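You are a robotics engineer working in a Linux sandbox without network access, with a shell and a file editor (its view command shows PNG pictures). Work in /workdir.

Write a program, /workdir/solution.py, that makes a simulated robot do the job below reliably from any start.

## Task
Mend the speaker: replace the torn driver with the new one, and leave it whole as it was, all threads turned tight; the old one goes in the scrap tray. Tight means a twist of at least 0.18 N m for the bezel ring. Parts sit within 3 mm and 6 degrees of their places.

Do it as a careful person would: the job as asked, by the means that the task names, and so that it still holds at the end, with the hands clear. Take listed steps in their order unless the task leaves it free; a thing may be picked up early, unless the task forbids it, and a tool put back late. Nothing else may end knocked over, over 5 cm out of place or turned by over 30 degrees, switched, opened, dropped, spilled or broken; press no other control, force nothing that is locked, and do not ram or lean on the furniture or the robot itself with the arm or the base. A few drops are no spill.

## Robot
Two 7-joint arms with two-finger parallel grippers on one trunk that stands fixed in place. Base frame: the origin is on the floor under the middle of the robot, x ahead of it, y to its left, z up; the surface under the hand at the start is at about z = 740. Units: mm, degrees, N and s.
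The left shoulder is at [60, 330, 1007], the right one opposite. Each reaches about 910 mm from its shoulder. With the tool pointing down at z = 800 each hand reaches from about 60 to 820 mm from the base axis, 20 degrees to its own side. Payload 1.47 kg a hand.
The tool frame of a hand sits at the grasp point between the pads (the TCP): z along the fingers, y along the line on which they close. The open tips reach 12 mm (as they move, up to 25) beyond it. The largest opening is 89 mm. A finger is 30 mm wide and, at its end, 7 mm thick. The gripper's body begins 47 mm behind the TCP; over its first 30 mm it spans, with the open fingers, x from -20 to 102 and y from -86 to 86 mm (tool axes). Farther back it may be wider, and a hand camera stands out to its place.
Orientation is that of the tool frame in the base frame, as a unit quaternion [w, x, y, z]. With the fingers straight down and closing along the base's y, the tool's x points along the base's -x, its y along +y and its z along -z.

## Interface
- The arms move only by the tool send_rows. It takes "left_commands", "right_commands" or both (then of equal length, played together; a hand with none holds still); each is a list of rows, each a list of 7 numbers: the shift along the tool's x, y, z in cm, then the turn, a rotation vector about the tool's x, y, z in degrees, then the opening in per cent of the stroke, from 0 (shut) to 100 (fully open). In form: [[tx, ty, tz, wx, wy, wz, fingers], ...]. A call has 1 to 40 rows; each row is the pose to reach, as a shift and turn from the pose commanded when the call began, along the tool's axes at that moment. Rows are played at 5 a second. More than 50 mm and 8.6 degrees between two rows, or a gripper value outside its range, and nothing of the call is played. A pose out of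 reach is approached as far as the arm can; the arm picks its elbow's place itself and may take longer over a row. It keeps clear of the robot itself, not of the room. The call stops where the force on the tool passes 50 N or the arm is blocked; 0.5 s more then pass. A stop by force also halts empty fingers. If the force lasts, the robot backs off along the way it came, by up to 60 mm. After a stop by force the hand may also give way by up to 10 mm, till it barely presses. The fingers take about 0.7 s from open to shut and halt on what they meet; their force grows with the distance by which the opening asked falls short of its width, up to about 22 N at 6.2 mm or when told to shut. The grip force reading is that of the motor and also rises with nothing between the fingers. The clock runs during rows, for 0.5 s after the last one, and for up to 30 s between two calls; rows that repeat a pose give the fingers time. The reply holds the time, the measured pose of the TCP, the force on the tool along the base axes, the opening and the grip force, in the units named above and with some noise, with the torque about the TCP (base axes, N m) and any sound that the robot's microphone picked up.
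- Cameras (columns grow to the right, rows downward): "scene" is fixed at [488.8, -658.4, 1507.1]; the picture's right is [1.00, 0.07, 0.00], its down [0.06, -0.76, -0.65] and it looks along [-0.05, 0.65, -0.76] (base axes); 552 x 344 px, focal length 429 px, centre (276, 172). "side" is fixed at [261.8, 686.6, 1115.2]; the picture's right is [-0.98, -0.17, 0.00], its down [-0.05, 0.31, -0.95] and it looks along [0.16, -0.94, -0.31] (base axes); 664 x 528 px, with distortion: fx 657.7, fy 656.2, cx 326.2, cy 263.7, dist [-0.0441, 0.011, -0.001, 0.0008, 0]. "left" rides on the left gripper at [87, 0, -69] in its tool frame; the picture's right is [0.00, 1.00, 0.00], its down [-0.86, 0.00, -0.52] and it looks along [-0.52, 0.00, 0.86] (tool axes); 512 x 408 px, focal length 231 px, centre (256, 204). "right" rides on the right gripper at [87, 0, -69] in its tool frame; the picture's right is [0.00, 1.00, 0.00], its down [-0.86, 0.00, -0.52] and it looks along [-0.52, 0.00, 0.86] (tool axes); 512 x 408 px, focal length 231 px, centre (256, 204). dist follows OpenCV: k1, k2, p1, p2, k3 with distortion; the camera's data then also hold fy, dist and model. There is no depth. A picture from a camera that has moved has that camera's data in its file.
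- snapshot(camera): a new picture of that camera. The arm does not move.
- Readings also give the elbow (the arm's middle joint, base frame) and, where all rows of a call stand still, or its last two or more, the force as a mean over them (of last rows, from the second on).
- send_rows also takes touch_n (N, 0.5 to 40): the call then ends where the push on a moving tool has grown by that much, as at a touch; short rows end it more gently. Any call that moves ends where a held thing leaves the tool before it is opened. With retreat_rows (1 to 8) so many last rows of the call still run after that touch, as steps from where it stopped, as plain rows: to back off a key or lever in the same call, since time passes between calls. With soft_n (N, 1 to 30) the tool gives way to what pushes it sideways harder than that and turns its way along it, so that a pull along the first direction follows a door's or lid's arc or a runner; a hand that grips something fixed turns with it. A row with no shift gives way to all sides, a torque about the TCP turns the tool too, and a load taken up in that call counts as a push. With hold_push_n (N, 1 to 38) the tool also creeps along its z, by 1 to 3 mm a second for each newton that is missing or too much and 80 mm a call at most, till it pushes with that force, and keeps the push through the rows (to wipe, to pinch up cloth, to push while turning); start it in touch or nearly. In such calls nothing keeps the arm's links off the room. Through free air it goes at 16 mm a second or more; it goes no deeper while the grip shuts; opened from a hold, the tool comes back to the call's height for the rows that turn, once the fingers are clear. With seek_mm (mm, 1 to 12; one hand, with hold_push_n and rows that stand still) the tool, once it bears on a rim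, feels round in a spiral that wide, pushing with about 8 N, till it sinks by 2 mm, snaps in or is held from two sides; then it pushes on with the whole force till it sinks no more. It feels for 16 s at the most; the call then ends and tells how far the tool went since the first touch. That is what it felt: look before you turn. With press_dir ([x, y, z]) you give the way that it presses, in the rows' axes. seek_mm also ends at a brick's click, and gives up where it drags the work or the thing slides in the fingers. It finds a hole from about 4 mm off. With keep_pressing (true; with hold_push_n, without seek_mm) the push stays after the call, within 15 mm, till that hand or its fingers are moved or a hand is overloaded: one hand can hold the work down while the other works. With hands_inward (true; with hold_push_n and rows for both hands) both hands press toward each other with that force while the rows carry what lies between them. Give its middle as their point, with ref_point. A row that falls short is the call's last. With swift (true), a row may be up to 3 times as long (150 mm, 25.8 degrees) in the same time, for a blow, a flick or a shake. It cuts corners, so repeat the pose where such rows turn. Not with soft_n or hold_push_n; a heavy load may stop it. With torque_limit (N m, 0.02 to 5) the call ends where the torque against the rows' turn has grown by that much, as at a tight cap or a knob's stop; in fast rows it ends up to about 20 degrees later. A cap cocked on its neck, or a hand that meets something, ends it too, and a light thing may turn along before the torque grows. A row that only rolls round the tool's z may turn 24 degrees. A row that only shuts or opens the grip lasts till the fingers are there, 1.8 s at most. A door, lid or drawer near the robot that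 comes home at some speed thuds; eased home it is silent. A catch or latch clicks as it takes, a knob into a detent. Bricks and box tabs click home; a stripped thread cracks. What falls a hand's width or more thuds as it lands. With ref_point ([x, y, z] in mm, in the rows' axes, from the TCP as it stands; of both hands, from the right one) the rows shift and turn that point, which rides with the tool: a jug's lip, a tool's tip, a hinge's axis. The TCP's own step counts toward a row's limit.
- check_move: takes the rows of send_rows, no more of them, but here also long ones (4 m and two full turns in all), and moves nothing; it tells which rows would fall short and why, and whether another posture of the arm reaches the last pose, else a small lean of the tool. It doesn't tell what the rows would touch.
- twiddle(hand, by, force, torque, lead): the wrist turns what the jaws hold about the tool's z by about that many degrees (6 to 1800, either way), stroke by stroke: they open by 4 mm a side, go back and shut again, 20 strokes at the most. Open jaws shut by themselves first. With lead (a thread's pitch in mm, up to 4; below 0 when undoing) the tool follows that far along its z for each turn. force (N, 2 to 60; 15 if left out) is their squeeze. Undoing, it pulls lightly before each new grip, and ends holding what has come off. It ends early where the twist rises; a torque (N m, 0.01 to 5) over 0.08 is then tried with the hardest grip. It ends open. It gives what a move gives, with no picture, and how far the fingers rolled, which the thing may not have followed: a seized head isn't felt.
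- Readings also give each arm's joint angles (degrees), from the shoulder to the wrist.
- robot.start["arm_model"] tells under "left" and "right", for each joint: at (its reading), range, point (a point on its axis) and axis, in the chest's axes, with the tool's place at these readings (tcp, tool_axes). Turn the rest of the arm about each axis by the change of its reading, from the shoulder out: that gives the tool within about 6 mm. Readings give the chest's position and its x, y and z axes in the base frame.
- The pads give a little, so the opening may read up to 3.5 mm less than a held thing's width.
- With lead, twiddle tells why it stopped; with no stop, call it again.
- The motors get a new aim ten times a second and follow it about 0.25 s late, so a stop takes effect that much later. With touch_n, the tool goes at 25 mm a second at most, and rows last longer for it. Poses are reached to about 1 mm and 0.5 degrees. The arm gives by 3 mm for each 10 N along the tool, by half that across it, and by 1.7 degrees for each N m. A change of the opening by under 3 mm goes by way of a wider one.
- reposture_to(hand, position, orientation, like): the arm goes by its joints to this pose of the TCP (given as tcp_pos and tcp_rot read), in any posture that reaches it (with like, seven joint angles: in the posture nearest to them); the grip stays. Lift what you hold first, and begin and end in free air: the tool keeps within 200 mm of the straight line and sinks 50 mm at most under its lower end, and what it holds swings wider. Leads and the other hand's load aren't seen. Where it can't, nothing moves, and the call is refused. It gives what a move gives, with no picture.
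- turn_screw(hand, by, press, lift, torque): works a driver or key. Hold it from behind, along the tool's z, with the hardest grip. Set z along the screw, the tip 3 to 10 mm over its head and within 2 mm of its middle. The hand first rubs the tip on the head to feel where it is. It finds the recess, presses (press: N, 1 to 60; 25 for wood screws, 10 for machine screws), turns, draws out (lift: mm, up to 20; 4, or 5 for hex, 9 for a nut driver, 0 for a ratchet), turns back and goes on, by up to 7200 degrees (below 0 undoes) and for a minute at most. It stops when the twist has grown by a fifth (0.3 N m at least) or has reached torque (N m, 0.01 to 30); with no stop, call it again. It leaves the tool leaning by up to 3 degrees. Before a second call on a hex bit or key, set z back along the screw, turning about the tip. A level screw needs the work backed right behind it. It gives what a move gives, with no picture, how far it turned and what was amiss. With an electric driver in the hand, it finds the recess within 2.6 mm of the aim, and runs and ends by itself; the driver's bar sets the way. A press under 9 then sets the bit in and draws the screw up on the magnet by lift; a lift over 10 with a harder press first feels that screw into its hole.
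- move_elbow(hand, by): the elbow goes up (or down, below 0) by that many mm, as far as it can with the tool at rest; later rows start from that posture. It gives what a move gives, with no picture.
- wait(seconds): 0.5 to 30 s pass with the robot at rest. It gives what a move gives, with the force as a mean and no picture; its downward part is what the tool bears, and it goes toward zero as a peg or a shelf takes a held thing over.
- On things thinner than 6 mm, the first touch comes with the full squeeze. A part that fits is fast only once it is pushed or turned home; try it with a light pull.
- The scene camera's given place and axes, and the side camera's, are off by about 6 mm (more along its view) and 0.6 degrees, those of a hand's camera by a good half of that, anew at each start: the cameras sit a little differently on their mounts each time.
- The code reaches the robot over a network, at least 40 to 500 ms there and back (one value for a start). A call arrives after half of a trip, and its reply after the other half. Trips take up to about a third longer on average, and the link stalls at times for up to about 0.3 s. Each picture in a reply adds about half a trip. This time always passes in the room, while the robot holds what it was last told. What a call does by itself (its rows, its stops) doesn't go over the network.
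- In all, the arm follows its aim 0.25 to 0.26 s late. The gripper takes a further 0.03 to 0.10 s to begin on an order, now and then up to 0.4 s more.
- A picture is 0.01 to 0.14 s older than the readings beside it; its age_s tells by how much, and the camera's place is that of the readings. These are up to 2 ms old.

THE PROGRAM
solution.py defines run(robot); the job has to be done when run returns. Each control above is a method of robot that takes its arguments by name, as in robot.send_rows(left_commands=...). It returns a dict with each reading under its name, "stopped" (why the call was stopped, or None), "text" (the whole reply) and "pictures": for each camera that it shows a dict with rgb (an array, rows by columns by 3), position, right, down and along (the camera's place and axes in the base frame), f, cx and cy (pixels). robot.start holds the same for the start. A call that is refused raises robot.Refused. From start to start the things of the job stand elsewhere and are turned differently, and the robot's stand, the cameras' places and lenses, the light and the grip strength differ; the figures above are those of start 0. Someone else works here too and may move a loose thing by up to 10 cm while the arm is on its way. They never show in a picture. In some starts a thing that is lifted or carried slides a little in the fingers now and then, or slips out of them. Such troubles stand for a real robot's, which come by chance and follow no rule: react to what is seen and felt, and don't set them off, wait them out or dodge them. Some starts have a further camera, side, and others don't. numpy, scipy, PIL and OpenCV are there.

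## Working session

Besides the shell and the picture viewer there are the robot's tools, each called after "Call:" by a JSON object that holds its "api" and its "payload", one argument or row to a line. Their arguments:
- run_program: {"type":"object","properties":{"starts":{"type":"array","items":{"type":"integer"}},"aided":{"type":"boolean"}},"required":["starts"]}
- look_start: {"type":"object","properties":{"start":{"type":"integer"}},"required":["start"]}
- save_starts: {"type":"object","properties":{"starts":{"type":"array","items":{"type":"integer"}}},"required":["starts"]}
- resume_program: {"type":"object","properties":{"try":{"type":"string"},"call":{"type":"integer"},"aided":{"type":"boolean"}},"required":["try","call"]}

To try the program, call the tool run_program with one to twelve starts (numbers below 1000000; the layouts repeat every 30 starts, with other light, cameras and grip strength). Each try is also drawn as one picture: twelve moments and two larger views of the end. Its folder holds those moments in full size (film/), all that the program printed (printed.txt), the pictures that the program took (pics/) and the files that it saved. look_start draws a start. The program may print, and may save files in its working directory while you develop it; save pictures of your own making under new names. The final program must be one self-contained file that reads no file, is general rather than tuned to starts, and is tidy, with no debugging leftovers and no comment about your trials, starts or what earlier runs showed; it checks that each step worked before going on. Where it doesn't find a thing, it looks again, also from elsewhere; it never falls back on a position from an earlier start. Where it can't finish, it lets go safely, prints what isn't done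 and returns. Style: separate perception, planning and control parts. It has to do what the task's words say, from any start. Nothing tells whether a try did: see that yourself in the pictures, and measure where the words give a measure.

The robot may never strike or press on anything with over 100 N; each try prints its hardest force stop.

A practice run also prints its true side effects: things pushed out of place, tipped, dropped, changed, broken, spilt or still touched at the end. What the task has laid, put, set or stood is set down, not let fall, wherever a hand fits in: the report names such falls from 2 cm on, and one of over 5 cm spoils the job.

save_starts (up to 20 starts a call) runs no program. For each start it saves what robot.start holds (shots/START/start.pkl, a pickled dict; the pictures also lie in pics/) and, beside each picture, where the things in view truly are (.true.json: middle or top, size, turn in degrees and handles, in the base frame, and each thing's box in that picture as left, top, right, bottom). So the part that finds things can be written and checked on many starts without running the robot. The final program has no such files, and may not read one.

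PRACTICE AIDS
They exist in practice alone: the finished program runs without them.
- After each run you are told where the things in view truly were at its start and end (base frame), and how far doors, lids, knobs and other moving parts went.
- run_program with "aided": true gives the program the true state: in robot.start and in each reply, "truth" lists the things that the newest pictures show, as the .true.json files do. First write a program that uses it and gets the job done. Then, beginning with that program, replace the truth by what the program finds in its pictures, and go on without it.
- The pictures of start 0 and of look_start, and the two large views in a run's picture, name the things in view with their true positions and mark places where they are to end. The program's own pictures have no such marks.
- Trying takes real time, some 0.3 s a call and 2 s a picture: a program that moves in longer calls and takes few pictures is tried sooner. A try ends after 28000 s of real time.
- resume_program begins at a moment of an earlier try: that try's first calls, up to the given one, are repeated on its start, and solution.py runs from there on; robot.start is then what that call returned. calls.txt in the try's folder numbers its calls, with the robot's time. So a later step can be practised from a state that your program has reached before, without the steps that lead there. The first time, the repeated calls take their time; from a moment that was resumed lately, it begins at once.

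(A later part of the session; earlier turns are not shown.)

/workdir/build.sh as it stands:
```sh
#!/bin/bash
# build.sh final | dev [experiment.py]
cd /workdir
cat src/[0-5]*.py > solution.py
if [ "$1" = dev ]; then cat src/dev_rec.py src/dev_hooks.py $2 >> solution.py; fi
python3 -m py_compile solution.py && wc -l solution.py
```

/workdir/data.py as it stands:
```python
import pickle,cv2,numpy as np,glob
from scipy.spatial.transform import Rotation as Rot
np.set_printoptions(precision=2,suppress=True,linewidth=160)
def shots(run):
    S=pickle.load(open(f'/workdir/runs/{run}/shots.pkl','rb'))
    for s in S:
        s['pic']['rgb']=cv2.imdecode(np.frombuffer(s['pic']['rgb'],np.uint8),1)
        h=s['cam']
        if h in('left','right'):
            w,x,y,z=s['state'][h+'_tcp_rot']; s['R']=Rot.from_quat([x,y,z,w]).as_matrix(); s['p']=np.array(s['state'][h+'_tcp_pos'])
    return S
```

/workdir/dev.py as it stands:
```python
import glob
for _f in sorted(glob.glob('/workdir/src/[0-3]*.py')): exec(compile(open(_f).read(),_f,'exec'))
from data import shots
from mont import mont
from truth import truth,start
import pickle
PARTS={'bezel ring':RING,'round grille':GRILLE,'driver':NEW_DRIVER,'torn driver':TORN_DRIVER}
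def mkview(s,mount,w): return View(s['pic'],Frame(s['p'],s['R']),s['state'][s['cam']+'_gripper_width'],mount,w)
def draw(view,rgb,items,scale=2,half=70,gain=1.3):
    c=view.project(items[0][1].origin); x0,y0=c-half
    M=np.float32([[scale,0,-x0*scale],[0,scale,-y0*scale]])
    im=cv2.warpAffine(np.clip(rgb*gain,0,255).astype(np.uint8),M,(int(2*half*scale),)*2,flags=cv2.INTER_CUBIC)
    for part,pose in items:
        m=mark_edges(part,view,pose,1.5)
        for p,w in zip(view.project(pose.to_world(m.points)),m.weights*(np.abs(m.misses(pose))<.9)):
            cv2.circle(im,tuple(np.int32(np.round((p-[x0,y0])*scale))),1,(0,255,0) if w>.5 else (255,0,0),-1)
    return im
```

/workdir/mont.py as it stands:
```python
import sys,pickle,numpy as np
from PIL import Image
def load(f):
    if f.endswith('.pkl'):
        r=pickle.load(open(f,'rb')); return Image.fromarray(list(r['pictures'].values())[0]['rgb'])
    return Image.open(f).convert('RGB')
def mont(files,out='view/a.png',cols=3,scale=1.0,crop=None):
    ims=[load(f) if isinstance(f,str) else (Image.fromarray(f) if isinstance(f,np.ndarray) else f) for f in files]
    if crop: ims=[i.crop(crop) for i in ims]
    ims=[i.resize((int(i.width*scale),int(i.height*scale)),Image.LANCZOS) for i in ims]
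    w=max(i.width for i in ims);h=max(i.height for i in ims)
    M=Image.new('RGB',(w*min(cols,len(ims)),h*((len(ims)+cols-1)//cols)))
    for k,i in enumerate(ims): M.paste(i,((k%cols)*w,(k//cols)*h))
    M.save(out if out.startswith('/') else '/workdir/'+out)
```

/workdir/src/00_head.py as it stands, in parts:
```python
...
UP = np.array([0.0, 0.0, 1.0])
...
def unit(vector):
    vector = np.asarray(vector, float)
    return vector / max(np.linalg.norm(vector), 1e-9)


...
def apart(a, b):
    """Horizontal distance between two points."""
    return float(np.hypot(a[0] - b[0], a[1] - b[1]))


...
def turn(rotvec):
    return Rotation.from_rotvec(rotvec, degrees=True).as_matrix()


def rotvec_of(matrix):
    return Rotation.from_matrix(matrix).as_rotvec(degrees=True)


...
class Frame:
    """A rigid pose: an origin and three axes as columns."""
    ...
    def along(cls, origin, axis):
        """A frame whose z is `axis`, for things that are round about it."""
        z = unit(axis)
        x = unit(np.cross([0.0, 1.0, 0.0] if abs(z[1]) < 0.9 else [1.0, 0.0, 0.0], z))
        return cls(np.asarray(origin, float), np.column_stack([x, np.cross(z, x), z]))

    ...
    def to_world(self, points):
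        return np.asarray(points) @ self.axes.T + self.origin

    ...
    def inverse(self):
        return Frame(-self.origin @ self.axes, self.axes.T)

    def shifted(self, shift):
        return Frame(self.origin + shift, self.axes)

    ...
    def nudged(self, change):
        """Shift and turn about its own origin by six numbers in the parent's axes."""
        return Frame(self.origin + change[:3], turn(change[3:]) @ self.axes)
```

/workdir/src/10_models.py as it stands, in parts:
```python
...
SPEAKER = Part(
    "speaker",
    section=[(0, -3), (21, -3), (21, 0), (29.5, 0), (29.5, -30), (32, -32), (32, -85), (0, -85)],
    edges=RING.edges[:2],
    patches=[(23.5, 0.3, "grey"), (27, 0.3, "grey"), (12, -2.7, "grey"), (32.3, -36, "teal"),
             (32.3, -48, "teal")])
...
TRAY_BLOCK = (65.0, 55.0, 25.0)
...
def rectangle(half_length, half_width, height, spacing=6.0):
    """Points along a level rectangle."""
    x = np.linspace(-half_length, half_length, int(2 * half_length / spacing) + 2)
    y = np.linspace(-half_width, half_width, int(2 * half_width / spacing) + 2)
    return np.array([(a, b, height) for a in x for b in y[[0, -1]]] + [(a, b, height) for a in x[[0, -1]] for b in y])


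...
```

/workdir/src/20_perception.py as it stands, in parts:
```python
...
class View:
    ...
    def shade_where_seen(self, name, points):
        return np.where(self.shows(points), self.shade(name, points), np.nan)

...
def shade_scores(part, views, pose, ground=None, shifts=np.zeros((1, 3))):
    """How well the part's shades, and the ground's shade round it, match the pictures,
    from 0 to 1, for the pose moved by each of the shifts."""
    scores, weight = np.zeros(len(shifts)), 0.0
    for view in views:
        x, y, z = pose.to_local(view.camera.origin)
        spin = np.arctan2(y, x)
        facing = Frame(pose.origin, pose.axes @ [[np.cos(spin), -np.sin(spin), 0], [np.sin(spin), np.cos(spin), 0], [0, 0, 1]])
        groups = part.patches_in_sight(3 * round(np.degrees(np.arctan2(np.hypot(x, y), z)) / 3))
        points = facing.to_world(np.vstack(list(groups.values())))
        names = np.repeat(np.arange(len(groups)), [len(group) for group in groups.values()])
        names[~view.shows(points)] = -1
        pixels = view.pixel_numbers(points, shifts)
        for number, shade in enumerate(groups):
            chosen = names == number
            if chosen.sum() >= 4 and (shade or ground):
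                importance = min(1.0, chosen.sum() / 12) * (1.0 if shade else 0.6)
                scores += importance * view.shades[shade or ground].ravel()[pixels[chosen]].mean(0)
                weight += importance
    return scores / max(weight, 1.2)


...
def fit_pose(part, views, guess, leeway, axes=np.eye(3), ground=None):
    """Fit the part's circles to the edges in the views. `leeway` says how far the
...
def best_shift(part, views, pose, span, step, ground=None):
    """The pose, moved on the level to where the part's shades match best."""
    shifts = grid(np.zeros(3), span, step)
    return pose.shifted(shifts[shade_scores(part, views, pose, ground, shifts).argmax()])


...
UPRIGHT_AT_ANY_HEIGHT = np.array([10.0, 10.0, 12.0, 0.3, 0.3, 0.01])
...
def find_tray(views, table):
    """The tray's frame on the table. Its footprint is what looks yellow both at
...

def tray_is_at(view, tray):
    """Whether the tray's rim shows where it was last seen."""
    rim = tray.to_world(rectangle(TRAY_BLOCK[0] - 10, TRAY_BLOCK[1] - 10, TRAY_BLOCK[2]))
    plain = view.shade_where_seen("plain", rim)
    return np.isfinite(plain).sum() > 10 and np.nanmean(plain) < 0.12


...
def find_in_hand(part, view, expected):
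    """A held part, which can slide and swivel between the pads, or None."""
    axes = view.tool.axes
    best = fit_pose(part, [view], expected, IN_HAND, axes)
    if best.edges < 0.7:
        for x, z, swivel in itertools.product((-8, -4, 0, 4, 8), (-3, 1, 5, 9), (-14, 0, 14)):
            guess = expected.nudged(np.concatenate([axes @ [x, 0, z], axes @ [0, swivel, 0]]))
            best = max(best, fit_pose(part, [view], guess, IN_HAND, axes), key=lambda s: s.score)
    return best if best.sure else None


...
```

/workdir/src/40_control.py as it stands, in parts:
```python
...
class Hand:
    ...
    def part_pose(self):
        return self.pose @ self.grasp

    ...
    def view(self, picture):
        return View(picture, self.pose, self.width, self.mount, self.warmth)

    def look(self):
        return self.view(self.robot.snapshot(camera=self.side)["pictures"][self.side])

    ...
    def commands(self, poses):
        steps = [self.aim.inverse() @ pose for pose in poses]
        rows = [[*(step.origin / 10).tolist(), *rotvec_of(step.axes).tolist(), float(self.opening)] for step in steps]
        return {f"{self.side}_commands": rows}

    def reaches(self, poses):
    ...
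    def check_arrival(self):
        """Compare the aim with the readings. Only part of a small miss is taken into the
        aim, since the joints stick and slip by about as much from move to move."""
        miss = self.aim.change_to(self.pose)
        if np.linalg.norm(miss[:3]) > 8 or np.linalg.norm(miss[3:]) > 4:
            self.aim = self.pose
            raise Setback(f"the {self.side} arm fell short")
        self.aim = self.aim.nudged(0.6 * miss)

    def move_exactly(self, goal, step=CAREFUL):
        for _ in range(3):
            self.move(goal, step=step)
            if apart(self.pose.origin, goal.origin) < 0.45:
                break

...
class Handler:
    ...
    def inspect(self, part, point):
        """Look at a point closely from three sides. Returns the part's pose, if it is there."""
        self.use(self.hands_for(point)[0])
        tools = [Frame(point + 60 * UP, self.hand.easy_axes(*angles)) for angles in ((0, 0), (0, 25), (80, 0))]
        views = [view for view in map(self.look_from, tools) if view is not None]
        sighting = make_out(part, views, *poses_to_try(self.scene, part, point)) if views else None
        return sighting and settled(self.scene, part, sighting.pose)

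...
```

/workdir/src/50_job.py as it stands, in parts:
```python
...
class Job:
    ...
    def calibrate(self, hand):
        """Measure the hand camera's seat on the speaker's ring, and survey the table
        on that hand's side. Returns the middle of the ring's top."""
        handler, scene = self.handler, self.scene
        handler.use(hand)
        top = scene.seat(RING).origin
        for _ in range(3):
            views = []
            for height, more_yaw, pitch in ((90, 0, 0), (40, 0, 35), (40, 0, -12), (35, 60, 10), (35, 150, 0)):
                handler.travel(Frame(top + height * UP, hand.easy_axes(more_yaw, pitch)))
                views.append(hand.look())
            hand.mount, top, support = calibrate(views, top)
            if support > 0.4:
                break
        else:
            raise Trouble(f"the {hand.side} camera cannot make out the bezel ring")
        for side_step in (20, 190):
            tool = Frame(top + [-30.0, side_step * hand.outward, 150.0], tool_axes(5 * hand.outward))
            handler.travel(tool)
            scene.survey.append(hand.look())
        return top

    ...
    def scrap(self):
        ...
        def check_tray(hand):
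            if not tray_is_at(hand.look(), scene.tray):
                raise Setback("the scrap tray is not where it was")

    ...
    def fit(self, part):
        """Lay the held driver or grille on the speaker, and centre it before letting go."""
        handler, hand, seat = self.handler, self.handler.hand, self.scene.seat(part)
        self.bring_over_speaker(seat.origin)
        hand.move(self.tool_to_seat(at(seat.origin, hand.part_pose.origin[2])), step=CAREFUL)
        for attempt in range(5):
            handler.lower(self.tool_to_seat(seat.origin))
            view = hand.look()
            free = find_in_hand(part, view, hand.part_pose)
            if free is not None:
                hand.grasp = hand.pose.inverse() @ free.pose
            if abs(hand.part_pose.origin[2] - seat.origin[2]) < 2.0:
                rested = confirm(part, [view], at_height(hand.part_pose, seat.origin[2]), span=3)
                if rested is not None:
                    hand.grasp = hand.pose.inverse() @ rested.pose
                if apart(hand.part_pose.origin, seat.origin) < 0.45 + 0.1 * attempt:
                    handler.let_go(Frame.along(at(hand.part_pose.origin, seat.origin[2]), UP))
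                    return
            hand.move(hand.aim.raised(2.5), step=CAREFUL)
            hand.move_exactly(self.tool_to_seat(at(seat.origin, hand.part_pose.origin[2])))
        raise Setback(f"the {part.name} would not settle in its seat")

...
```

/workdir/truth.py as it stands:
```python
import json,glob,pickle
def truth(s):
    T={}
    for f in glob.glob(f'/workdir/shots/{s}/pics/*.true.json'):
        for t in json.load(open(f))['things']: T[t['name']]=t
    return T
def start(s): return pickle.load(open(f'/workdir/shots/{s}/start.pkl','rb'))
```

View /workdir/view/a.png

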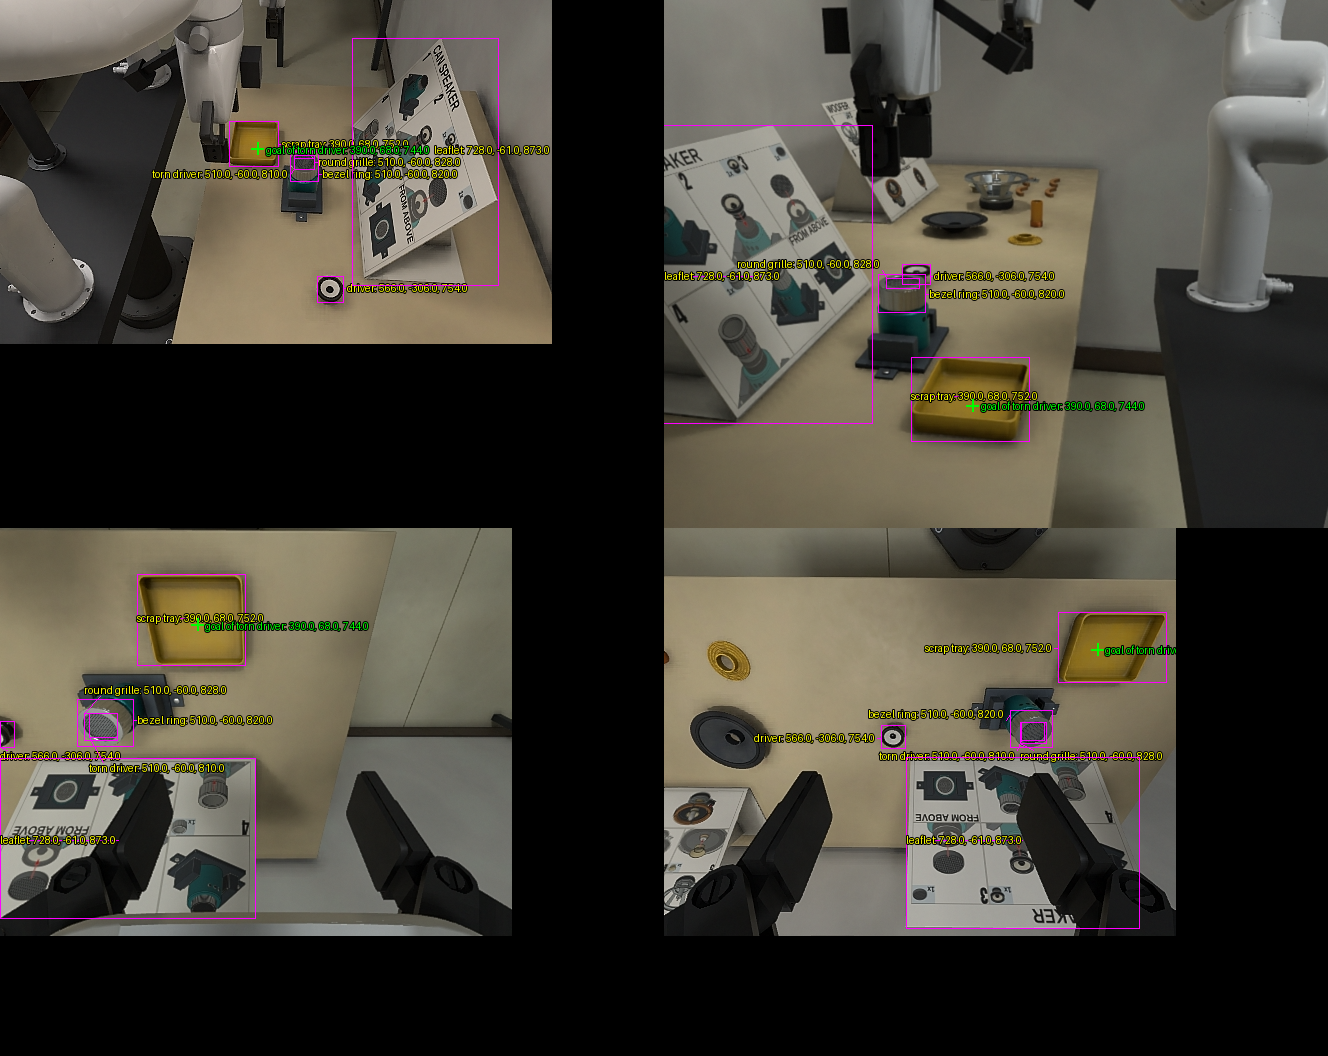

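```bash
cd /workdir && python3 - <<'E'
import re
def sub(f,a,b):
    s=open(f).read(); assert s.count(a)==1,(f,a,s.count(a)); open(f,'w').write(s.replace(a,b))
C='src/40_control.py'; P='src/20_perception.py'; J='src/50_job.py'; M='src/10_models.py'
sub(C,'''        steps = [self.aim.inverse() @ pose for pose in poses]
        rows = [[*(step.origin / 10).tolist(), *rotvec_of(step.axes).tolist(), float(self.opening)] for step in steps]
        return {f"{self.side}_commands": rows}
''','''        """Rows for these poses. Their turns run on smoothly past half a turn."""
        rows, turned = [], np.zeros(3)
        for pose in poses:
            step = self.aim.inverse() @ pose
            short_way = rotvec_of(step.axes)
            long_way = short_way - 360 * unit(short_way)
            turned = short_way if (short_way - long_way) @ (2 * turned - short_way - long_way) >= 0 else long_way
            rows.append([*(step.origin / 10).tolist(), *turned.tolist(), float(self.opening)])
        return {f"{self.side}_commands": rows}
''')
sub(C,'self.aim = self.aim.nudged(0.6 * miss)','self.aim = self.aim.nudged(0.4 * miss)')
sub(C,'if apart(self.pose.origin, goal.origin) < 0.45:','if apart(self.pose.origin, goal.origin) < 0.5:')
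sub(C,'for angles in ((0, 0), (0, 25), (80, 0))]','for angles in ((0, 0), (70, 25), (70, -10))]')
sub(P,'''def tray_is_at(view, tray):
    """Whether the tray's rim shows where it was last seen."""
    rim = tray.to_world(rectangle(TRAY_BLOCK[0] - 10, TRAY_BLOCK[1] - 10, TRAY_BLOCK[2]))
    plain = view.shade_where_seen("plain", rim)
''','''def tray_is_at(view, tray, held):
    """Whether the tray shows where it was last seen, past a part held at the point `held`."""
    rim = tray.to_world(rectangle(TRAY_BLOCK[0] - 10, TRAY_BLOCK[1] - 10, TRAY_BLOCK[2]))
    sight = unit(held - view.camera.origin)
    rim = rim[[np.linalg.norm(np.cross(unit(point - view.camera.origin), held - view.camera.origin)) > 30 for point in rim]]
    plain = view.shade_where_seen("plain", rim)
''')
sub(P,'    sight = unit(held - view.camera.origin)\n','')
sub(J,'tray_is_at(hand.look(), scene.tray)','tray_is_at(hand.look(), scene.tray, hand.part_pose.origin)')
sub(P,'    if best.edges < 0.7:\n','    if best.edges < 0.55 or best.score < 1.45:\n')
sub(J,'((90, 0, 0), (40, 0, 35), (40, 0, -12), (35, 60, 10), (35, 150, 0))','((90, 0, 0), (35, 0, -10), (40, 70, 35), (35, 70, -12), (35, 160, 0))')
sub(J,'< 0.45 + 0.1 * attempt','< 0.55 + 0.08 * attempt')
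# the ring's side mirrors the table only when it stands on it
sub(P,'''            chosen = names == number
            if chosen.sum() >= 4 and (shade or ground):
''','''            chosen = names == number
            if chosen.sum() >= 4 and (ground or shade not in (None, "plain")):
''')
E
cat > t4.py <<'E'
from dev import *
for run in ('009_start1','009_start3'):
    S=shots(run); tray=None
    for s in S:
        if 'mount' not in s: continue
        v=mkview(s,s['mount'],s['w'])
        if s['tag'].startswith('look_for_tray'): tray=find_tray([v],741.3)
        if s['tag'].startswith('set_down') and s['held']=='torn driver':
            c=np.array(s['truth']['torn driver']['centre'])+[0,0,14]
            print(run,s['n'],[tray_is_at(v,tray.shifted(np.array(d,float)),c) for d in ([0,0,0],[20,0,0],[-20,0,0],[0,20,0],[0,-20,0],[30,0,0],[-30,0,0],[0,30,0],[0,-30,0])])
E
python3 t4.py; ./build.sh dev
```

```text
009_start1 89 [np.True_, np.True_, np.False_, np.False_, np.False_, np.False_, np.False_, np.False_, np.False_]
009_start1 117 [np.True_, np.True_, np.False_, np.False_, np.False_, np.True_, np.False_, np.False_, np.False_]
009_start3 141 [np.True_, np.True_, np.False_, np.False_, np.False_, np.True_, np.False_, np.False_, np.False_]
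1663 solution.py
```

Call:
{"api": "run_program", "payload": {
  "starts": [0,2,4,5,6,7,8,9,10,11,12,13],
  "aided": true
}}

```text
start 0: the program ran to its end; ended at 432 s after 185 calls; force stops 0; side effects: none; picture: runs/012_start0/film.png
truly, at the start (base frame, mm): driver middle [566.0, -306.0, 754.0], turned -153.0 degrees; round grille middle [510.0, -60.0, 828.0], turned -90.0 degrees; bezel ring middle [510.0, -60.0, 820.0], turned -90.0 degrees; torn driver middle [510.0, -60.0, 810.0], turned -90.0 degrees; can scrap top [390.0, 68.0, 744.0], turned -90.0 degrees; scrap tray middle [390.0, 68.0, 752.0], turned -90.0 degrees; leaflet middle [728.0, -61.0, 873.0], turned -90.0 degrees
truly, at the end (base frame, mm): driver middle [509.0, -60.0, 810.0], turned -153.0 degrees; round grille middle [509.0, -60.0, 828.0], turned -90.0 degrees; bezel ring middle [510.0, -60.0, 820.0], turned -116.0 degrees; torn driver middle [391.0, 68.0, 758.0], turned -90.0 degrees; can scrap top [390.0, 68.0, 744.0], turned -90.0 degrees; spider ring middle [420.0, -600.0, 746.0], turned -90.0 degrees; voice coil middle [410.0, -720.0, 769.0], turned -90.0 degrees; woofer cone middle [580.0, -650.0, 755.0], turned -90.0 degrees
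The speaker is mended.

start 2: the program ran to its end; ended at 454 s after 185 calls; force stops 0; side effects: none; picture: runs/012_start2/film.png
truly, at the start (base frame, mm): driver middle [410.0, -220.0, 754.0], turned -54.0 degrees; round grille middle [460.0, -10.0, 828.0], turned -90.0 degrees; bezel ring middle [460.0, -10.0, 820.0], turned -90.0 degrees; torn driver middle [460.0, -10.0, 810.0], turned -90.0 degrees; can scrap top [486.0, 171.0, 744.0], turned -88.0 degrees; scrap tray middle [486.0, 171.0, 752.0], turned -88.0 degrees; leaflet middle [703.0, -134.0, 873.0], turned -98.0 degrees
truly, at the end (base frame, mm): driver middle [460.0, -10.0, 810.0], turned -54.0 degrees; round grille middle [460.0, -10.0, 828.0], turned -90.0 degrees; bezel ring middle [460.0, -10.0, 820.0], turned -117.0 degrees; torn driver middle [486.0, 171.0, 758.0], turned -90.0 degrees; can scrap top [486.0, 171.0, 744.0], turned -88.0 degrees; spider ring middle [370.0, -550.0, 746.0], turned -90.0 degrees; woofer cone middle [530.0, -600.0, 755.0], turned -90.0 degrees; voice coil middle [360.0, -670.0, 769.0], turned -90.0 degrees; scrap tray middle [486.0, 171.0, 752.0], turned -88.0 degrees
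The speaker is mended.

start 4: the program ran to its end; ended at 427 s after 171 calls; force stops 0; side effects: none; picture: runs/012_start4/film.png
truly, at the start (base frame, mm): driver middle [514.0, -113.0, 754.0], turned 143.0 degrees; round grille middle [460.0, 40.0, 828.0], turned -90.0 degrees; bezel ring middle [460.0, 40.0, 820.0], turned -90.0 degrees; torn driver middle [460.0, 40.0, 810.0], turned -90.0 degrees; can scrap top [466.0, 280.0, 744.0], turned -86.0 degrees; scrap tray middle [466.0, 280.0, 752.0], turned -86.0 degrees; leaflet middle [736.0, -25.0, 873.0], turned -84.0 degrees; spider ring middle [370.0, -500.0, 746.0], turned -90.0 degrees
truly, at the end (base frame, mm): driver middle [459.0, 40.0, 810.0], turned 143.0 degrees; round grille middle [459.0, 41.0, 828.0], turned -92.0 degrees; bezel ring middle [460.0, 40.0, 820.0], turned -115.0 degrees; torn driver middle [466.0, 279.0, 758.0], turned -90.0 degrees; can scrap top [467.0, 280.0, 744.0], turned -86.0 degrees; spider ring middle [370.0, -500.0, 746.0], turned -90.0 degrees; voice coil middle [360.0, -620.0, 769.0], turned -90.0 degrees; woofer cone middle [530.0, -550.0, 755.0], turned -90.0 degrees; scrap tray middle [467.0, 280.0, 752.0], turned -86.0 degrees
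The speaker is mended.

start 5: the program ran to its end; ended at 501 s after 179 calls; force stops 0; side effects: none; picture: runs/012_start5/film.png
truly, at the start (base frame, mm): driver middle [423.0, -263.0, 754.0], turned -140.0 degrees; round grille middle [410.0, 40.0, 828.0], turned -90.0 degrees; bezel ring middle [410.0, 40.0, 820.0], turned -90.0 degrees; torn driver middle [410.0, 40.0, 810.0], turned -90.0 degrees; can scrap top [349.0, 270.0, 744.0], turned -99.0 degrees; scrap tray middle [349.0, 270.0, 752.0], turned -99.0 degrees; leaflet middle [711.0, -25.0, 873.0], turned -102.0 degrees
truly, at the end (base frame, mm): driver middle [410.0, 40.0, 810.0], turned -140.0 degrees; round grille middle [410.0, 40.0, 828.0], turned -90.0 degrees; bezel ring middle [410.0, 40.0, 820.0], turned -119.0 degrees; torn driver middle [347.0, 270.0, 758.0], turned -90.0 degrees; can scrap top [349.0, 270.0, 744.0], turned -99.0 degrees; spider ring middle [320.0, -500.0, 746.0], turned -90.0 degrees; woofer cone middle [480.0, -550.0, 755.0], turned -90.0 degrees; scrap tray middle [349.0, 270.0, 752.0], turned -99.0 degrees; voice coil middle [310.0, -620.0, 769.0], turned -90.0 degrees
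The speaker is mended.

start 6: the program ran to its end; ended at 126 s after 66 calls; force stops 0; side effects: none; picture: runs/012_start6/film.png
truly, at the start (base frame, mm): driver middle [467.0, -173.0, 754.0], turned -88.0 degrees; round grille middle [410.0, -60.0, 828.0], turned -90.0 degrees; bezel ring middle [410.0, -60.0, 820.0], turned -90.0 degrees; torn driver middle [410.0, -60.0, 810.0], turned -90.0 degrees; can scrap top [439.0, 151.0, 744.0], turned -51.0 degrees; leaflet middle [691.0, -97.0, 873.0], turned -94.0 degrees; scrap tray middle [439.0, 151.0, 752.0], turned -51.0 degrees
truly, at the end (base frame, mm): driver middle [467.0, -173.0, 754.0], turned -88.0 degrees; round grille middle [410.0, -60.0, 828.0], turned -90.0 degrees; bezel ring middle [410.0, -60.0, 820.0], turned -90.0 degrees; torn driver middle [410.0, -60.0, 810.0], turned -90.0 degrees; can scrap top [439.0, 151.0, 744.0], turned -51.0 degrees; spider ring middle [320.0, -600.0, 746.0], turned -90.0 degrees; woofer cone middle [480.0, -650.0, 755.0], turned -90.0 degrees; voice coil middle [310.0, -720.0, 769.0], turned -90.0 degrees; scrap tray middle [439.0, 151.0, 752.0], turned -51.0 degrees
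Stopped: the right camera cannot make out the bezel ring.
Not done: put the torn driver in the scrap tray; fit the new driver; screw the bezel ring on tight.

start 7: the program ran to its end; ended at 501 s after 206 calls; force stops 0; side effects: none; picture: runs/012_start7/film.png
truly, at the start (base frame, mm): driver middle [492.0, 123.0, 754.0], turned -105.0 degrees; round grille middle [410.0, 90.0, 828.0], turned -90.0 degrees; bezel ring middle [410.0, 90.0, 820.0], turned -90.0 degrees; torn driver middle [410.0, 90.0, 810.0], turned -90.0 degrees; can scrap top [348.0, 299.0, 744.0], turned -90.0 degrees; scrap tray middle [348.0, 299.0, 752.0], turned -90.0 degrees; leaflet middle [696.0, 62.0, 873.0], turned -73.0 degrees
truly, at the end (base frame, mm): driver middle [410.0, 90.0, 810.0], turned -98.0 degrees; round grille middle [410.0, 90.0, 828.0], turned -89.0 degrees; bezel ring middle [410.0, 90.0, 820.0], turned 74.0 degrees; torn driver middle [349.0, 298.0, 758.0], turned -96.0 degrees; can scrap top [348.0, 299.0, 744.0], turned -90.0 degrees; woofer cone middle [480.0, -500.0, 755.0], turned -90.0 degrees; spider ring middle [320.0, -450.0, 746.0], turned -90.0 degrees; voice coil middle [310.0, -570.0, 769.0], turned -90.0 degrees; scrap tray middle [348.0, 299.0, 752.0], turned -90.0 degrees; woofer frame middle [416.0, -740.0, 782.0], turned -90.0 degrees
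Setback: the fingers missed the new driver.
The speaker is mended.

start 8: the program ran to its end; ended at 529 s after 213 calls; force stops 0; side effects: none; picture: runs/012_start8/film.png
truly, at the start (base frame, mm): driver middle [558.0, -193.0, 754.0], turned -9.0 degrees; round grille middle [510.0, -60.0, 828.0], turned -90.0 degrees; bezel ring middle [510.0, -60.0, 820.0], turned -90.0 degrees; torn driver middle [510.0, -60.0, 810.0], turned -90.0 degrees; can scrap top [381.0, 135.0, 744.0], turned -74.0 degrees; scrap tray middle [381.0, 135.0, 752.0], turned -74.0 degrees; spider ring middle [420.0, -600.0, 746.0], turned -90.0 degrees; leaflet middle [784.0, -114.0, 873.0], turned -95.0 degrees; woofer cone middle [580.0, -650.0, 755.0], turned -90.0 degrees
truly, at the end (base frame, mm): driver middle [509.0, -59.0, 810.0], turned -9.0 degrees; round grille middle [509.0, -60.0, 828.0], turned -89.0 degrees; bezel ring middle [510.0, -60.0, 820.0], turned 74.0 degrees; torn driver middle [381.0, 134.0, 758.0], turned -90.0 degrees; can scrap top [381.0, 135.0, 744.0], turned -74.0 degrees; spider ring middle [420.0, -600.0, 746.0], turned -90.0 degrees; voice coil middle [410.0, -720.0, 769.0], turned -90.0 degrees; woofer cone middle [580.0, -650.0, 755.0], turned -90.0 degrees; scrap tray middle [381.0, 135.0, 752.0], turned -74.0 degrees
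The speaker is mended.

start 9: the program ran to its end; ended at 924 s after 701 calls; force stops 0; side effects: none; picture: runs/012_start9/film.png
truly, at the start (base frame, mm): driver middle [516.0, -220.0, 754.0], turned 77.0 degrees; round grille middle [460.0, -60.0, 828.0], turned -90.0 degrees; bezel ring middle [460.0, -60.0, 820.0], turned -90.0 degrees; torn driver middle [460.0, -60.0, 810.0], turned -90.0 degrees; can scrap top [389.0, 151.0, 744.0], turned -93.0 degrees; scrap tray middle [389.0, 151.0, 752.0], turned -93.0 degrees
truly, at the end (base frame, mm): driver middle [460.0, -60.0, 810.0], turned 77.0 degrees; round grille middle [459.0, -339.0, 744.0], turned -86.0 degrees; bezel ring middle [379.0, -199.0, 755.0], turned -95.0 degrees; torn driver middle [389.0, 150.0, 758.0], turned -90.0 degrees; can scrap top [390.0, 151.0, 744.0], turned -93.0 degrees; spider ring middle [370.0, -600.0, 746.0], turned -90.0 degrees; woofer cone middle [530.0, -650.0, 755.0], turned -90.0 degrees; voice coil middle [360.0, -720.0, 769.0], turned -90.0 degrees; scrap tray middle [390.0, 151.0, 752.0], turned -93.0 degrees
Setback: the grille is not where it was.
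Stopped: too much has gone wrong.
Not done: put the grille back; screw the bezel ring on tight.

start 10: the program ran to its end; ended at 449 s after 175 calls; force stops 0; side effects: none; picture: runs/012_start10/film.png
truly, at the start (base frame, mm): driver middle [532.0, -152.0, 754.0], turned 116.0 degrees; round grille middle [460.0, -10.0, 828.0], turned -90.0 degrees; bezel ring middle [460.0, -10.0, 820.0], turned -90.0 degrees; torn driver middle [460.0, -10.0, 810.0], turned -90.0 degrees; can scrap top [405.0, 230.0, 744.0], turned -126.0 degrees; scrap tray middle [405.0, 230.0, 752.0], turned -126.0 degrees; leaflet middle [733.0, -68.0, 873.0], turned -81.0 degrees
truly, at the end (base frame, mm): driver middle [459.0, -9.0, 810.0], turned 115.0 degrees; round grille middle [460.0, -10.0, 828.0], turned -90.0 degrees; bezel ring middle [460.0, -10.0, 820.0], turned -116.0 degrees; torn driver middle [405.0, 230.0, 758.0], turned -90.0 degrees; can scrap top [405.0, 230.0, 744.0], turned -126.0 degrees; spider ring middle [370.0, -550.0, 746.0], turned -90.0 degrees; woofer cone middle [530.0, -600.0, 755.0], turned -90.0 degrees; scrap tray middle [405.0, 230.0, 752.0], turned -126.0 degrees; voice coil middle [360.0, -670.0, 769.0], turned -90.0 degrees
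The speaker is mended.

start 11: the program ran to its end; ended at 528 s after 227 calls; force stops 0; side effects: none; picture: runs/012_start11/film.png
truly, at the start (base frame, mm): driver middle [489.0, -261.0, 754.0], turned 56.0 degrees; round grille middle [410.0, -60.0, 828.0], turned -90.0 degrees; bezel ring middle [410.0, -60.0, 820.0], turned -90.0 degrees; torn driver middle [410.0, -60.0, 810.0], turned -90.0 degrees; can scrap top [446.0, 194.0, 744.0], turned -70.0 degrees; scrap tray middle [446.0, 194.0, 752.0], turned -70.0 degrees; leaflet middle [691.0, -128.0, 873.0], turned -91.0 degrees; spider ring middle [320.0, -600.0, 746.0], turned -90.0 degrees; woofer cone middle [480.0, -650.0, 755.0], turned -90.0 degrees
truly, at the end (base frame, mm): driver middle [410.0, -59.0, 810.0], turned 61.0 degrees; round grille middle [410.0, -59.0, 828.0], turned -90.0 degrees; bezel ring middle [410.0, -60.0, 820.0], turned -119.0 degrees; torn driver middle [445.0, 193.0, 758.0], turned -90.0 degrees; can scrap top [446.0, 194.0, 744.0], turned -70.0 degrees; spider ring middle [320.0, -600.0, 746.0], turned -90.0 degrees; woofer cone middle [480.0, -650.0, 755.0], turned -90.0 degrees; scrap tray middle [446.0, 194.0, 752.0], turned -70.0 degrees; voice coil middle [310.0, -720.0, 769.0], turned -90.0 degrees
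Setback: the new driver slipped out of the fingers.
The speaker is mended.

start 12: the program ran to its end; ended at 685 s after 391 calls; force stops 0; side effects: none; picture: runs/012_start12/film.png
truly, at the start (base frame, mm): driver middle [538.0, 101.0, 754.0], turned 57.0 degrees; round grille middle [460.0, 40.0, 828.0], turned -90.0 degrees; bezel ring middle [460.0, 40.0, 820.0], turned -90.0 degrees; torn driver middle [460.0, 40.0, 810.0], turned -90.0 degrees; can scrap top [406.0, 295.0, 744.0], turned -107.0 degrees; scrap tray middle [406.0, 295.0, 752.0], turned -107.0 degrees; leaflet middle [759.0, -8.0, 873.0], turned -104.0 degrees
truly, at the end (base frame, mm): driver middle [460.0, 40.0, 810.0], turned 57.0 degrees; round grille middle [459.0, 40.0, 828.0], turned -90.0 degrees; bezel ring middle [460.0, 40.0, 820.0], turned -124.0 degrees; torn driver middle [404.0, 295.0, 758.0], turned -90.0 degrees; can scrap top [406.0, 295.0, 744.0], turned -107.0 degrees; spider ring middle [370.0, -500.0, 746.0], turned -90.0 degrees; scrap tray middle [406.0, 295.0, 752.0], turned -107.0 degrees; voice coil middle [360.0, -620.0, 769.0], turned -90.0 degrees; woofer cone middle [530.0, -550.0, 755.0], turned -90.0 degrees
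Setback: the bezel ring would not pass over the grille.
Setback: the bezel ring would not pass over the grille.
Setback: the bezel ring is not where it was.
The speaker is mended.

start 13: the program ran to its end; ended at 42 s after 24 calls; force stops 0; side effects: none; picture: runs/012_start13/film.png
truly, at the start (base frame, mm): driver middle [468.0, -70.0, 754.0], turned 149.0 degrees; round grille middle [460.0, 90.0, 828.0], turned -90.0 degrees; bezel ring middle [460.0, 90.0, 820.0], turned -90.0 degrees; torn driver middle [460.0, 90.0, 810.0], turned -90.0 degrees; can scrap top [357.0, 336.0, 744.0], turned -86.0 degrees; scrap tray middle [357.0, 336.0, 752.0], turned -86.0 degrees
truly, at the end (base frame, mm): driver middle [468.0, -70.0, 754.0], turned 149.0 degrees; round grille middle [460.0, 90.0, 828.0], turned -90.0 degrees; bezel ring middle [460.0, 90.0, 820.0], turned -90.0 degrees; torn driver middle [460.0, 90.0, 810.0], turned -90.0 degrees; can scrap top [357.0, 336.0, 744.0], turned -86.0 degrees; scrap tray middle [357.0, 336.0, 752.0], turned -86.0 degrees; spider ring middle [370.0, -450.0, 746.0], turned -90.0 degrees; voice coil middle [360.0, -570.0, 769.0], turned -90.0 degrees; woofer cone middle [530.0, -500.0, 755.0], turned -90.0 degrees; woofer frame middle [466.0, -740.0, 782.0], turned -90.0 degrees
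Stopped: the left arm fell short.
While leaving: the left arm fell short.
Not done: put the torn driver in the scrap tray; fit the new driver; screw the bezel ring on tight.
```

```bash
cd /workdir && cut -c1-200 runs/012_start6/log.txt; echo; cut -c1-200 runs/012_start13/log.txt; tail -5 runs/012_start13/calls.txt | cut -c1-300; echo; grep -n "" runs/012_start9/log.txt | cut -c1-200 | sed -n '62,100p'
```

```text
[4 6s]     find_speaker S(F([406.8 -61.2 831.5] t0.8 h103) e0.67 s0.74)  0.7s
[4 6s] calibrate left
[17 31s]     calibrate [[-1.5  4.4  5.9  0.4 -0.   0.2] [409.6 -60.  835.9] 0.90]  1.1s
[23 43s] calibrate right
[37 68s]     calibrate [[  1.8  -5.6 -13.6  -3.3   0.2   1.6] [408.9 -58.6 842.8] 0.24]  1.6s
[51 93s]     calibrate [[  3.2   1.7 -19.1  -0.3  -0.3   0.8] [409.8 -58.9 844.8] 0.21]  1.5s
[65 118s]     calibrate [[  4.1   6.2 -22.4   0.9  -0.6   2.2] [409.  -60.  846.9] 0.23]  1.6s
[65 118s]   !! calibrate Trouble('the right camera cannot make out the bezel ring')

[4 6s]     find_speaker S(F([456.2  91.  839.8] t0.5 h2) e0.68 s0.87)  0.7s
[4 6s] calibrate left
[16 28s]     calibrate [[-0.7 -0.7  7.9  0.4 -0.1 -0.1] [459.9  89.9 835.5] 0.92]  1.4s
[22 39s] calibrate right
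[23 41s]   !! calibrate Setback('the left arm fell short')
20 36.9 s snapshot
21 39.1 s send_rows
22 39.2 s snapshot
23 41.1 s send_rows
24 42.0 s send_rows

62:[116 274s]     lower F([460.1 -59.1 842.3] t180.0 h0) -> -0.60 tcp [460.4 -58.6 841.7] F [1.0, -0.4, 0.9]
63:[117 274s]     find_in_hand S(F([460.6 -59.3 824.4] t0.7 h-151) e0.68 s0.88) new driver mid [460.7 -59.2 810.4] TRUE [460.0, -58.0, 810.0] t0 0.0s
64:[117 274s]     confirm S(F([460.3 -59.2 824.7] t0.6 h-132) e0.67 s0.87) new driver mid [460.4 -59.1 810.7] TRUE [460.0, -58.0, 810.0] t0 0.1s
65:[120 278s]     lower F([459.9 -59.2 842.3] t180.0 h0) -> -0.69 tcp [460.4 -60.  841.6] F [-0.2, 0.0, -0.3]
66:[121 278s]     find_in_hand S(F([460.4 -60.8 824.2] t0.7 h-163) e0.68 s0.86) new driver mid [460.6 -60.8 810.2] TRUE [460.0, -60.0, 810.0] t0 0.0s
67:[121 278s]     confirm S(F([460.  -60.7 824.6] t0.4 h-146) e0.68 s0.87) new driver mid [460.1 -60.6 810.6] TRUE [460.0, -60.0, 810.0] t0 0.1s
68:[126 284s]     lower F([460.  -59.1 842.3] t180.0 h0) -> -0.60 tcp [460.4 -58.8 841.7] F [-0.7, 0.0, -0.6]
69:[127 284s]     find_in_hand S(F([460.2 -59.2 824.7] t0.6 h-150) e0.69 s0.87) new driver mid [460.3 -59.1 810.7] TRUE [460.0, -59.0, 810.0] t0 0.0s
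70:[127 284s]     confirm S(F([460.  -59.1 824.9] t0.5 h-139) e0.67 s0.87) new driver mid [460.1 -59.1 810.9] TRUE [460.0, -59.0, 810.0] t0 0.1s
71:[130 287s]     lower F([460.1 -59.5 842.1] t180.0 h0) -> -0.32 tcp [460.3 -60.1 841.8] F [-0.2, 1.7, 0.2]
72:[131 287s]     find_in_hand S(F([460.5 -60.5 824.3] t1.2 h-152) e0.68 s0.87) new driver mid [460.8 -60.4 810.3] TRUE [460.0, -60.0, 810.0] t1 0.0s
73:[131 287s]     confirm S(F([460.1 -60.3 824.8] t1.0 h-141) e0.67 s0.87) new driver mid [460.3 -60.2 810.9] TRUE [460.0, -60.0, 810.0] t1 0.1s
74:[131 287s] let_go F([460.1 -60.3 825.3] t0.0 h0)
75:[134 290s]     confirm S(F([459.6 -60.3 825.4] t0.2 h-44) e0.76 s0.96) new driver mid [459.6 -60.3 811.4] TRUE [460.0, -60.0, 810.0] t0 0.1s
76:[134 290s] reach_for grille [459.7 -59.8 741.3]
77:[138 296s]     confirm None grille TRUE [495.0, -274.0, 744.0] t0 0.1s
78:[138 296s]   !! reach_for Setback('the grille is not where it was')
79:[138 296s] recover
80:[141 302s] search grille [ 438.9 -299.7  749.2]
81:[145 305s]     spot_part [S(F([ 496.9 -271.9  749.4] t0.2 h-172) e0.97 s0.93) S(F([ 702.2 -225.1  741.3] t180.0 h-10) e0.29 s0.82) S(F([ 433.  -108.6  751.3] t180.0 h66) e0.26 s0.67)] grille mid [ 
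82:[145 305s] inspect grille [ 496.9 -271.9  745.4]
83:[159 321s]     make_out S(F([ 497.4 -272.5  741.9] t179.2 h-11) e1.00 s0.87) grille mid [ 497.3 -272.5  745.9] TRUE [498.0, -273.0, 744.0] t0 0.4s
84:[159 321s] reach_for grille [459.7 -59.8 741.3]
85:[164 328s]     confirm S(F([ 497.6 -272.8  741.3] t179.8 h37) e1.00 s0.85) grille mid [ 497.6 -272.8  745.3] TRUE [498.0, -273.0, 744.0] t0 0.1s
86:[166 332s] take grille
87:[168 333s]     find_in_hand S(F([ 497.9 -273.1  740.9] t179.1 h69) e0.92 s0.70) grille mid [ 497.9 -273.2  744.9] TRUE [498.0, -272.0, 744.0] t0 0.1s
88:[168 333s]     check_grasp -> True grasp [-1.  -0.7 25.5] sw 179.9 w 47.8
89:[168 333s] set_down [ 459.7 -339.8  741.3]
90:[172 337s]     find_in_hand S(F([ 459.4 -340.   776.7] t179.2 h122) e0.93 s0.56) grille mid [ 459.4 -340.   780.7] TRUE [459.0, -339.0, 780.0] t0 0.0s
91:[172 337s]     check_grasp -> True grasp [-0.8 -0.9 25.5] sw 179.7 w 47.8
92:[174 342s]     lower F([ 459.2 -338.6  767.1] t179.9 h-20) -> -0.93 tcp [ 459.4 -338.   766.2] F [0.0, -0.2, 0.5]
93:[174 342s] let_go F([ 459.7 -339.8  741.3] t180.0 h122)
94:[177 344s]     confirm S(F([ 460.1 -338.5  741.2] t179.9 h66) e1.00 s0.84) grille mid [ 460.1 -338.5  745.2] TRUE [460.0, -338.0, 744.0] t0 0.1s
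95:[177 344s] reach_for grille [459.7 -59.8 741.3]
96:[182 349s]     confirm S(F([ 460.3 -338.6  741.1] t179.8 h66) e1.00 s0.86) grille mid [ 460.3 -338.6  745.1] TRUE [460.0, -338.0, 744.0] t0 0.1s
97:[184 352s] take grille
98:[186 354s]     find_in_hand S(F([ 460.2 -338.6  740.9] t179.7 h91) e0.89 s0.70) grille mid [ 460.2 -338.6  744.9] TRUE [460.0, -338.0, 744.0] t0 0.0s
99:[186 354s]     check_grasp -> True grasp [ 1.1 -0.7 25.1] sw 179.8 w 47.5
100:[186 354s] set_down [ 459.7 -339.8  741.3]
```

```bash
cd /workdir && for s in 0 2 4 5 7 8 9 10 11 12; do grep "  calibrate \[" runs/012_start$s/log.txt | cut -c1-120; done
```

```text
[17 28s]     calibrate [[-2.8  2.7  2.6 -0.1  0.2 -0.1] [510.3 -60.  835.8] 0.89]  1.2s
[37 63s]     calibrate [[-2.6  4.6  9.4  0.5  0.1 -0.5] [509.6 -59.5 836.6] 0.85]  1.5s
[17 30s]     calibrate [[ 2.7  3.6 -2.6 -0.1 -0.1  0.3] [460.1 -10.1 835.9] 0.98]  1.1s
[37 67s]     calibrate [[ 2.4 -1.   6.2  0.1 -0.4  0.3] [459.7  -9.5 836.5] 0.89]  1.3s
[17 27s]     calibrate [[-3.9  0.7  4.8  0.3  0.4 -0.1] [459.6  40.3 836. ] 0.90]  1.3s
[38 64s]     calibrate [[ 0.5  2.8  1.8  0.2 -0.1 -0.1] [460.2  40.3 836.6] 0.90]  1.2s
[17 34s]     calibrate [[-0.7  1.1 -5.6 -0.   0.1 -0.1] [410.3  39.6 835.9] 0.81]  1.2s
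[37 78s]     calibrate [[ 3.9  2.4  7.1 -0.2  0.5  0.2] [409.9  40.2 836.5] 0.83]  1.3s
[17 33s]     calibrate [[-1.   5.8  1.6  0.5  0.3 -0.1] [409.8  89.9 835.8] 0.96]  1.2s
[37 71s]     calibrate [[-0.9  1.4  5.6  0.4  0.1 -0.2] [409.8  90.4 836.8] 0.90]  1.4s
[17 32s]     calibrate [[-2.5  0.1  2.3  0.3  0.5 -0.3] [509.9 -60.  835.7] 0.90]  1.1s
[37 73s]     calibrate [[-2.8  4.2  5.7 -0.  -0.2 -0.3] [510.3 -59.6 836.7] 0.94]  1.1s
[17 29s]     calibrate [[-1.3 -1.4  6.8  0.6  0.3 -0.9] [459.9 -59.6 836. ] 0.94]  1.2s
[37 64s]     calibrate [[-0.3  0.2  3.5  0.2  0.8 -0.1] [459.5 -60.  836.6] 0.90]  1.3s
[17 29s]     calibrate [[-1.8  1.  -2.3  0.4 -0.1 -0.1] [459.8  -9.6 836. ] 0.94]  1.1s
[37 66s]     calibrate [[ 6.2  2.7  1.1  0.3 -0.5  1.1] [460.5  -9.7 836.6] 0.96]  1.3s
[17 30s]     calibrate [[ 1.5 -0.6  5.2  0.2 -0.2 -0.5] [410.2 -60.1 836.6] 0.96]  1.3s
[37 70s]     calibrate [[ 0.7  1.1 -1.1  0.2 -0.2 -0.3] [410.1 -59.3 837.6] 0.92]  1.3s
[17 28s]     calibrate [[ 0.3  2.2  2.9  0.7  0.2 -0.1] [459.6  40.  835.6] 0.92]  1.2s
[37 64s]     calibrate [[ 1.6  0.1  4.4  0.2 -0.5 -0.1] [460.2  40.2 836.7] 0.83]  1.4s
```

```bash
cd /workdir && cat > t5.py <<'E'
from dev import *
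S=shots('012_start6')
R=[s for s in S if s['cam']=='right'][:5]
ims=[]
for s in R:
    v=mkview(s,np.zeros(6),s['w']); top=Frame.along([410,-60,835.],UP)
    ims.append(draw(v,s['pic']['rgb'],[(SPEAKER,top)],scale=1.5,half=100))
    guesses=[best_shift(SPEAKER,[v],top.shifted(dz*UP),24,1.5) for dz in(-8,0,8)]
    for g in guesses:
        f=fit_pose(SPEAKER,[v],g,UPRIGHT_AT_ANY_HEIGHT); print(s['n'],g.origin,f.pose.origin,round(f.edges,2),round(f.shades,2))
mont(ims+[R[0]['pic']['rgb'][::1,100:400][:300]],cols=3)
S=shots('012_start13'); print(S[-1]['state'])
E
python3 t5.py
```

```text
26 [414.5 -64.5 827. ] [411.56 -62.47 825.49] 0.96 0.88
26 [413.  -64.5 835. ] [415.29 -66.01 829.83] 0.36 0.67
26 [411.5 -63.  843. ] [415.25 -65.33 833.55] 0.3 0.67
29 [416. -63. 827.] [414.18 -63.13 825.03] 1.0 0.82
29 [410.  -58.5 835. ] [406.49 -57.29 836.74] 0.39 0.59
29 [410.  -58.5 843. ] [412.33 -59.42 839.95] 0.36 0.64
32 [408.5 -55.5 827. ] [407.95 -54.65 825.27] 1.0 0.84
32 [408.5 -55.5 835. ] [407.96 -54.65 825.25] 1.0 0.84
32 [408.5 -55.5 843. ] [409.91 -54.95 844.92] 0.4 0.6
35 [408.5 -70.5 827. ] [408.24 -73.79 824.92] 0.44 0.57
35 [407. -66. 835.] [407.32 -66.51 834.39] 0.31 0.7
35 [410.  -61.5 843. ] [410.16 -62.85 841.11] 0.33 0.58
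37 [404. -57. 827.] [406.08 -56.93 831.21] 0.33 0.77
37 [405.5 -57.  835. ] [404.67 -57.32 834.12] 0.27 0.67
37 [410. -60. 843.] [406.97 -59.94 836.83] 0.25 0.61
{'stopped': None, 'time_s': 39.1, 'left_tcp_pos': [430.5, 280.1, 985.2], 'left_tcp_rot': [0.001, -0.045, 0.999, -0.001], 'left_contact_force': [-0.4, -0.2, 1.0], 'left_moment': [0.0, -0.01, -0.01], 'left_gripper_width': 88.5, 'left_grip_force': 0.0, 'left_joint angles': [160.3, 21.4, -155.6, 133.2, 9.5, 66.5, -175.4], 'left_elbow': [10.2, 287.3, 1294.7], 'right_tcp_pos': [390.1, -429.9, 1079.6], 'right_tcp_rot': [-0.001, 0.172, 0.985, 0.0], 'right_contact_force': [0.1, 0.3, 0.2], 'right_moment': [0.0, 0.02, 0.03], 'right_gripper_width': 88.9, 'right_grip_force': 0.1, 'right_joint angles': [55.6, -47.1, -46.7, 120.7, -32.3, 94.9, -143.5], 'right_elbow': [-16.0, -509.1, 1234.1], "left joints allow a turn about the tool's z of": [0.0, -360.0], 'chest position': [-0.1, -0.0, 1007.1], 'chest axes': [[1.0, 0.0, 0.0], [0.0, 1.0, 0.0], [0.0, 0.0, 1.0]]}
```

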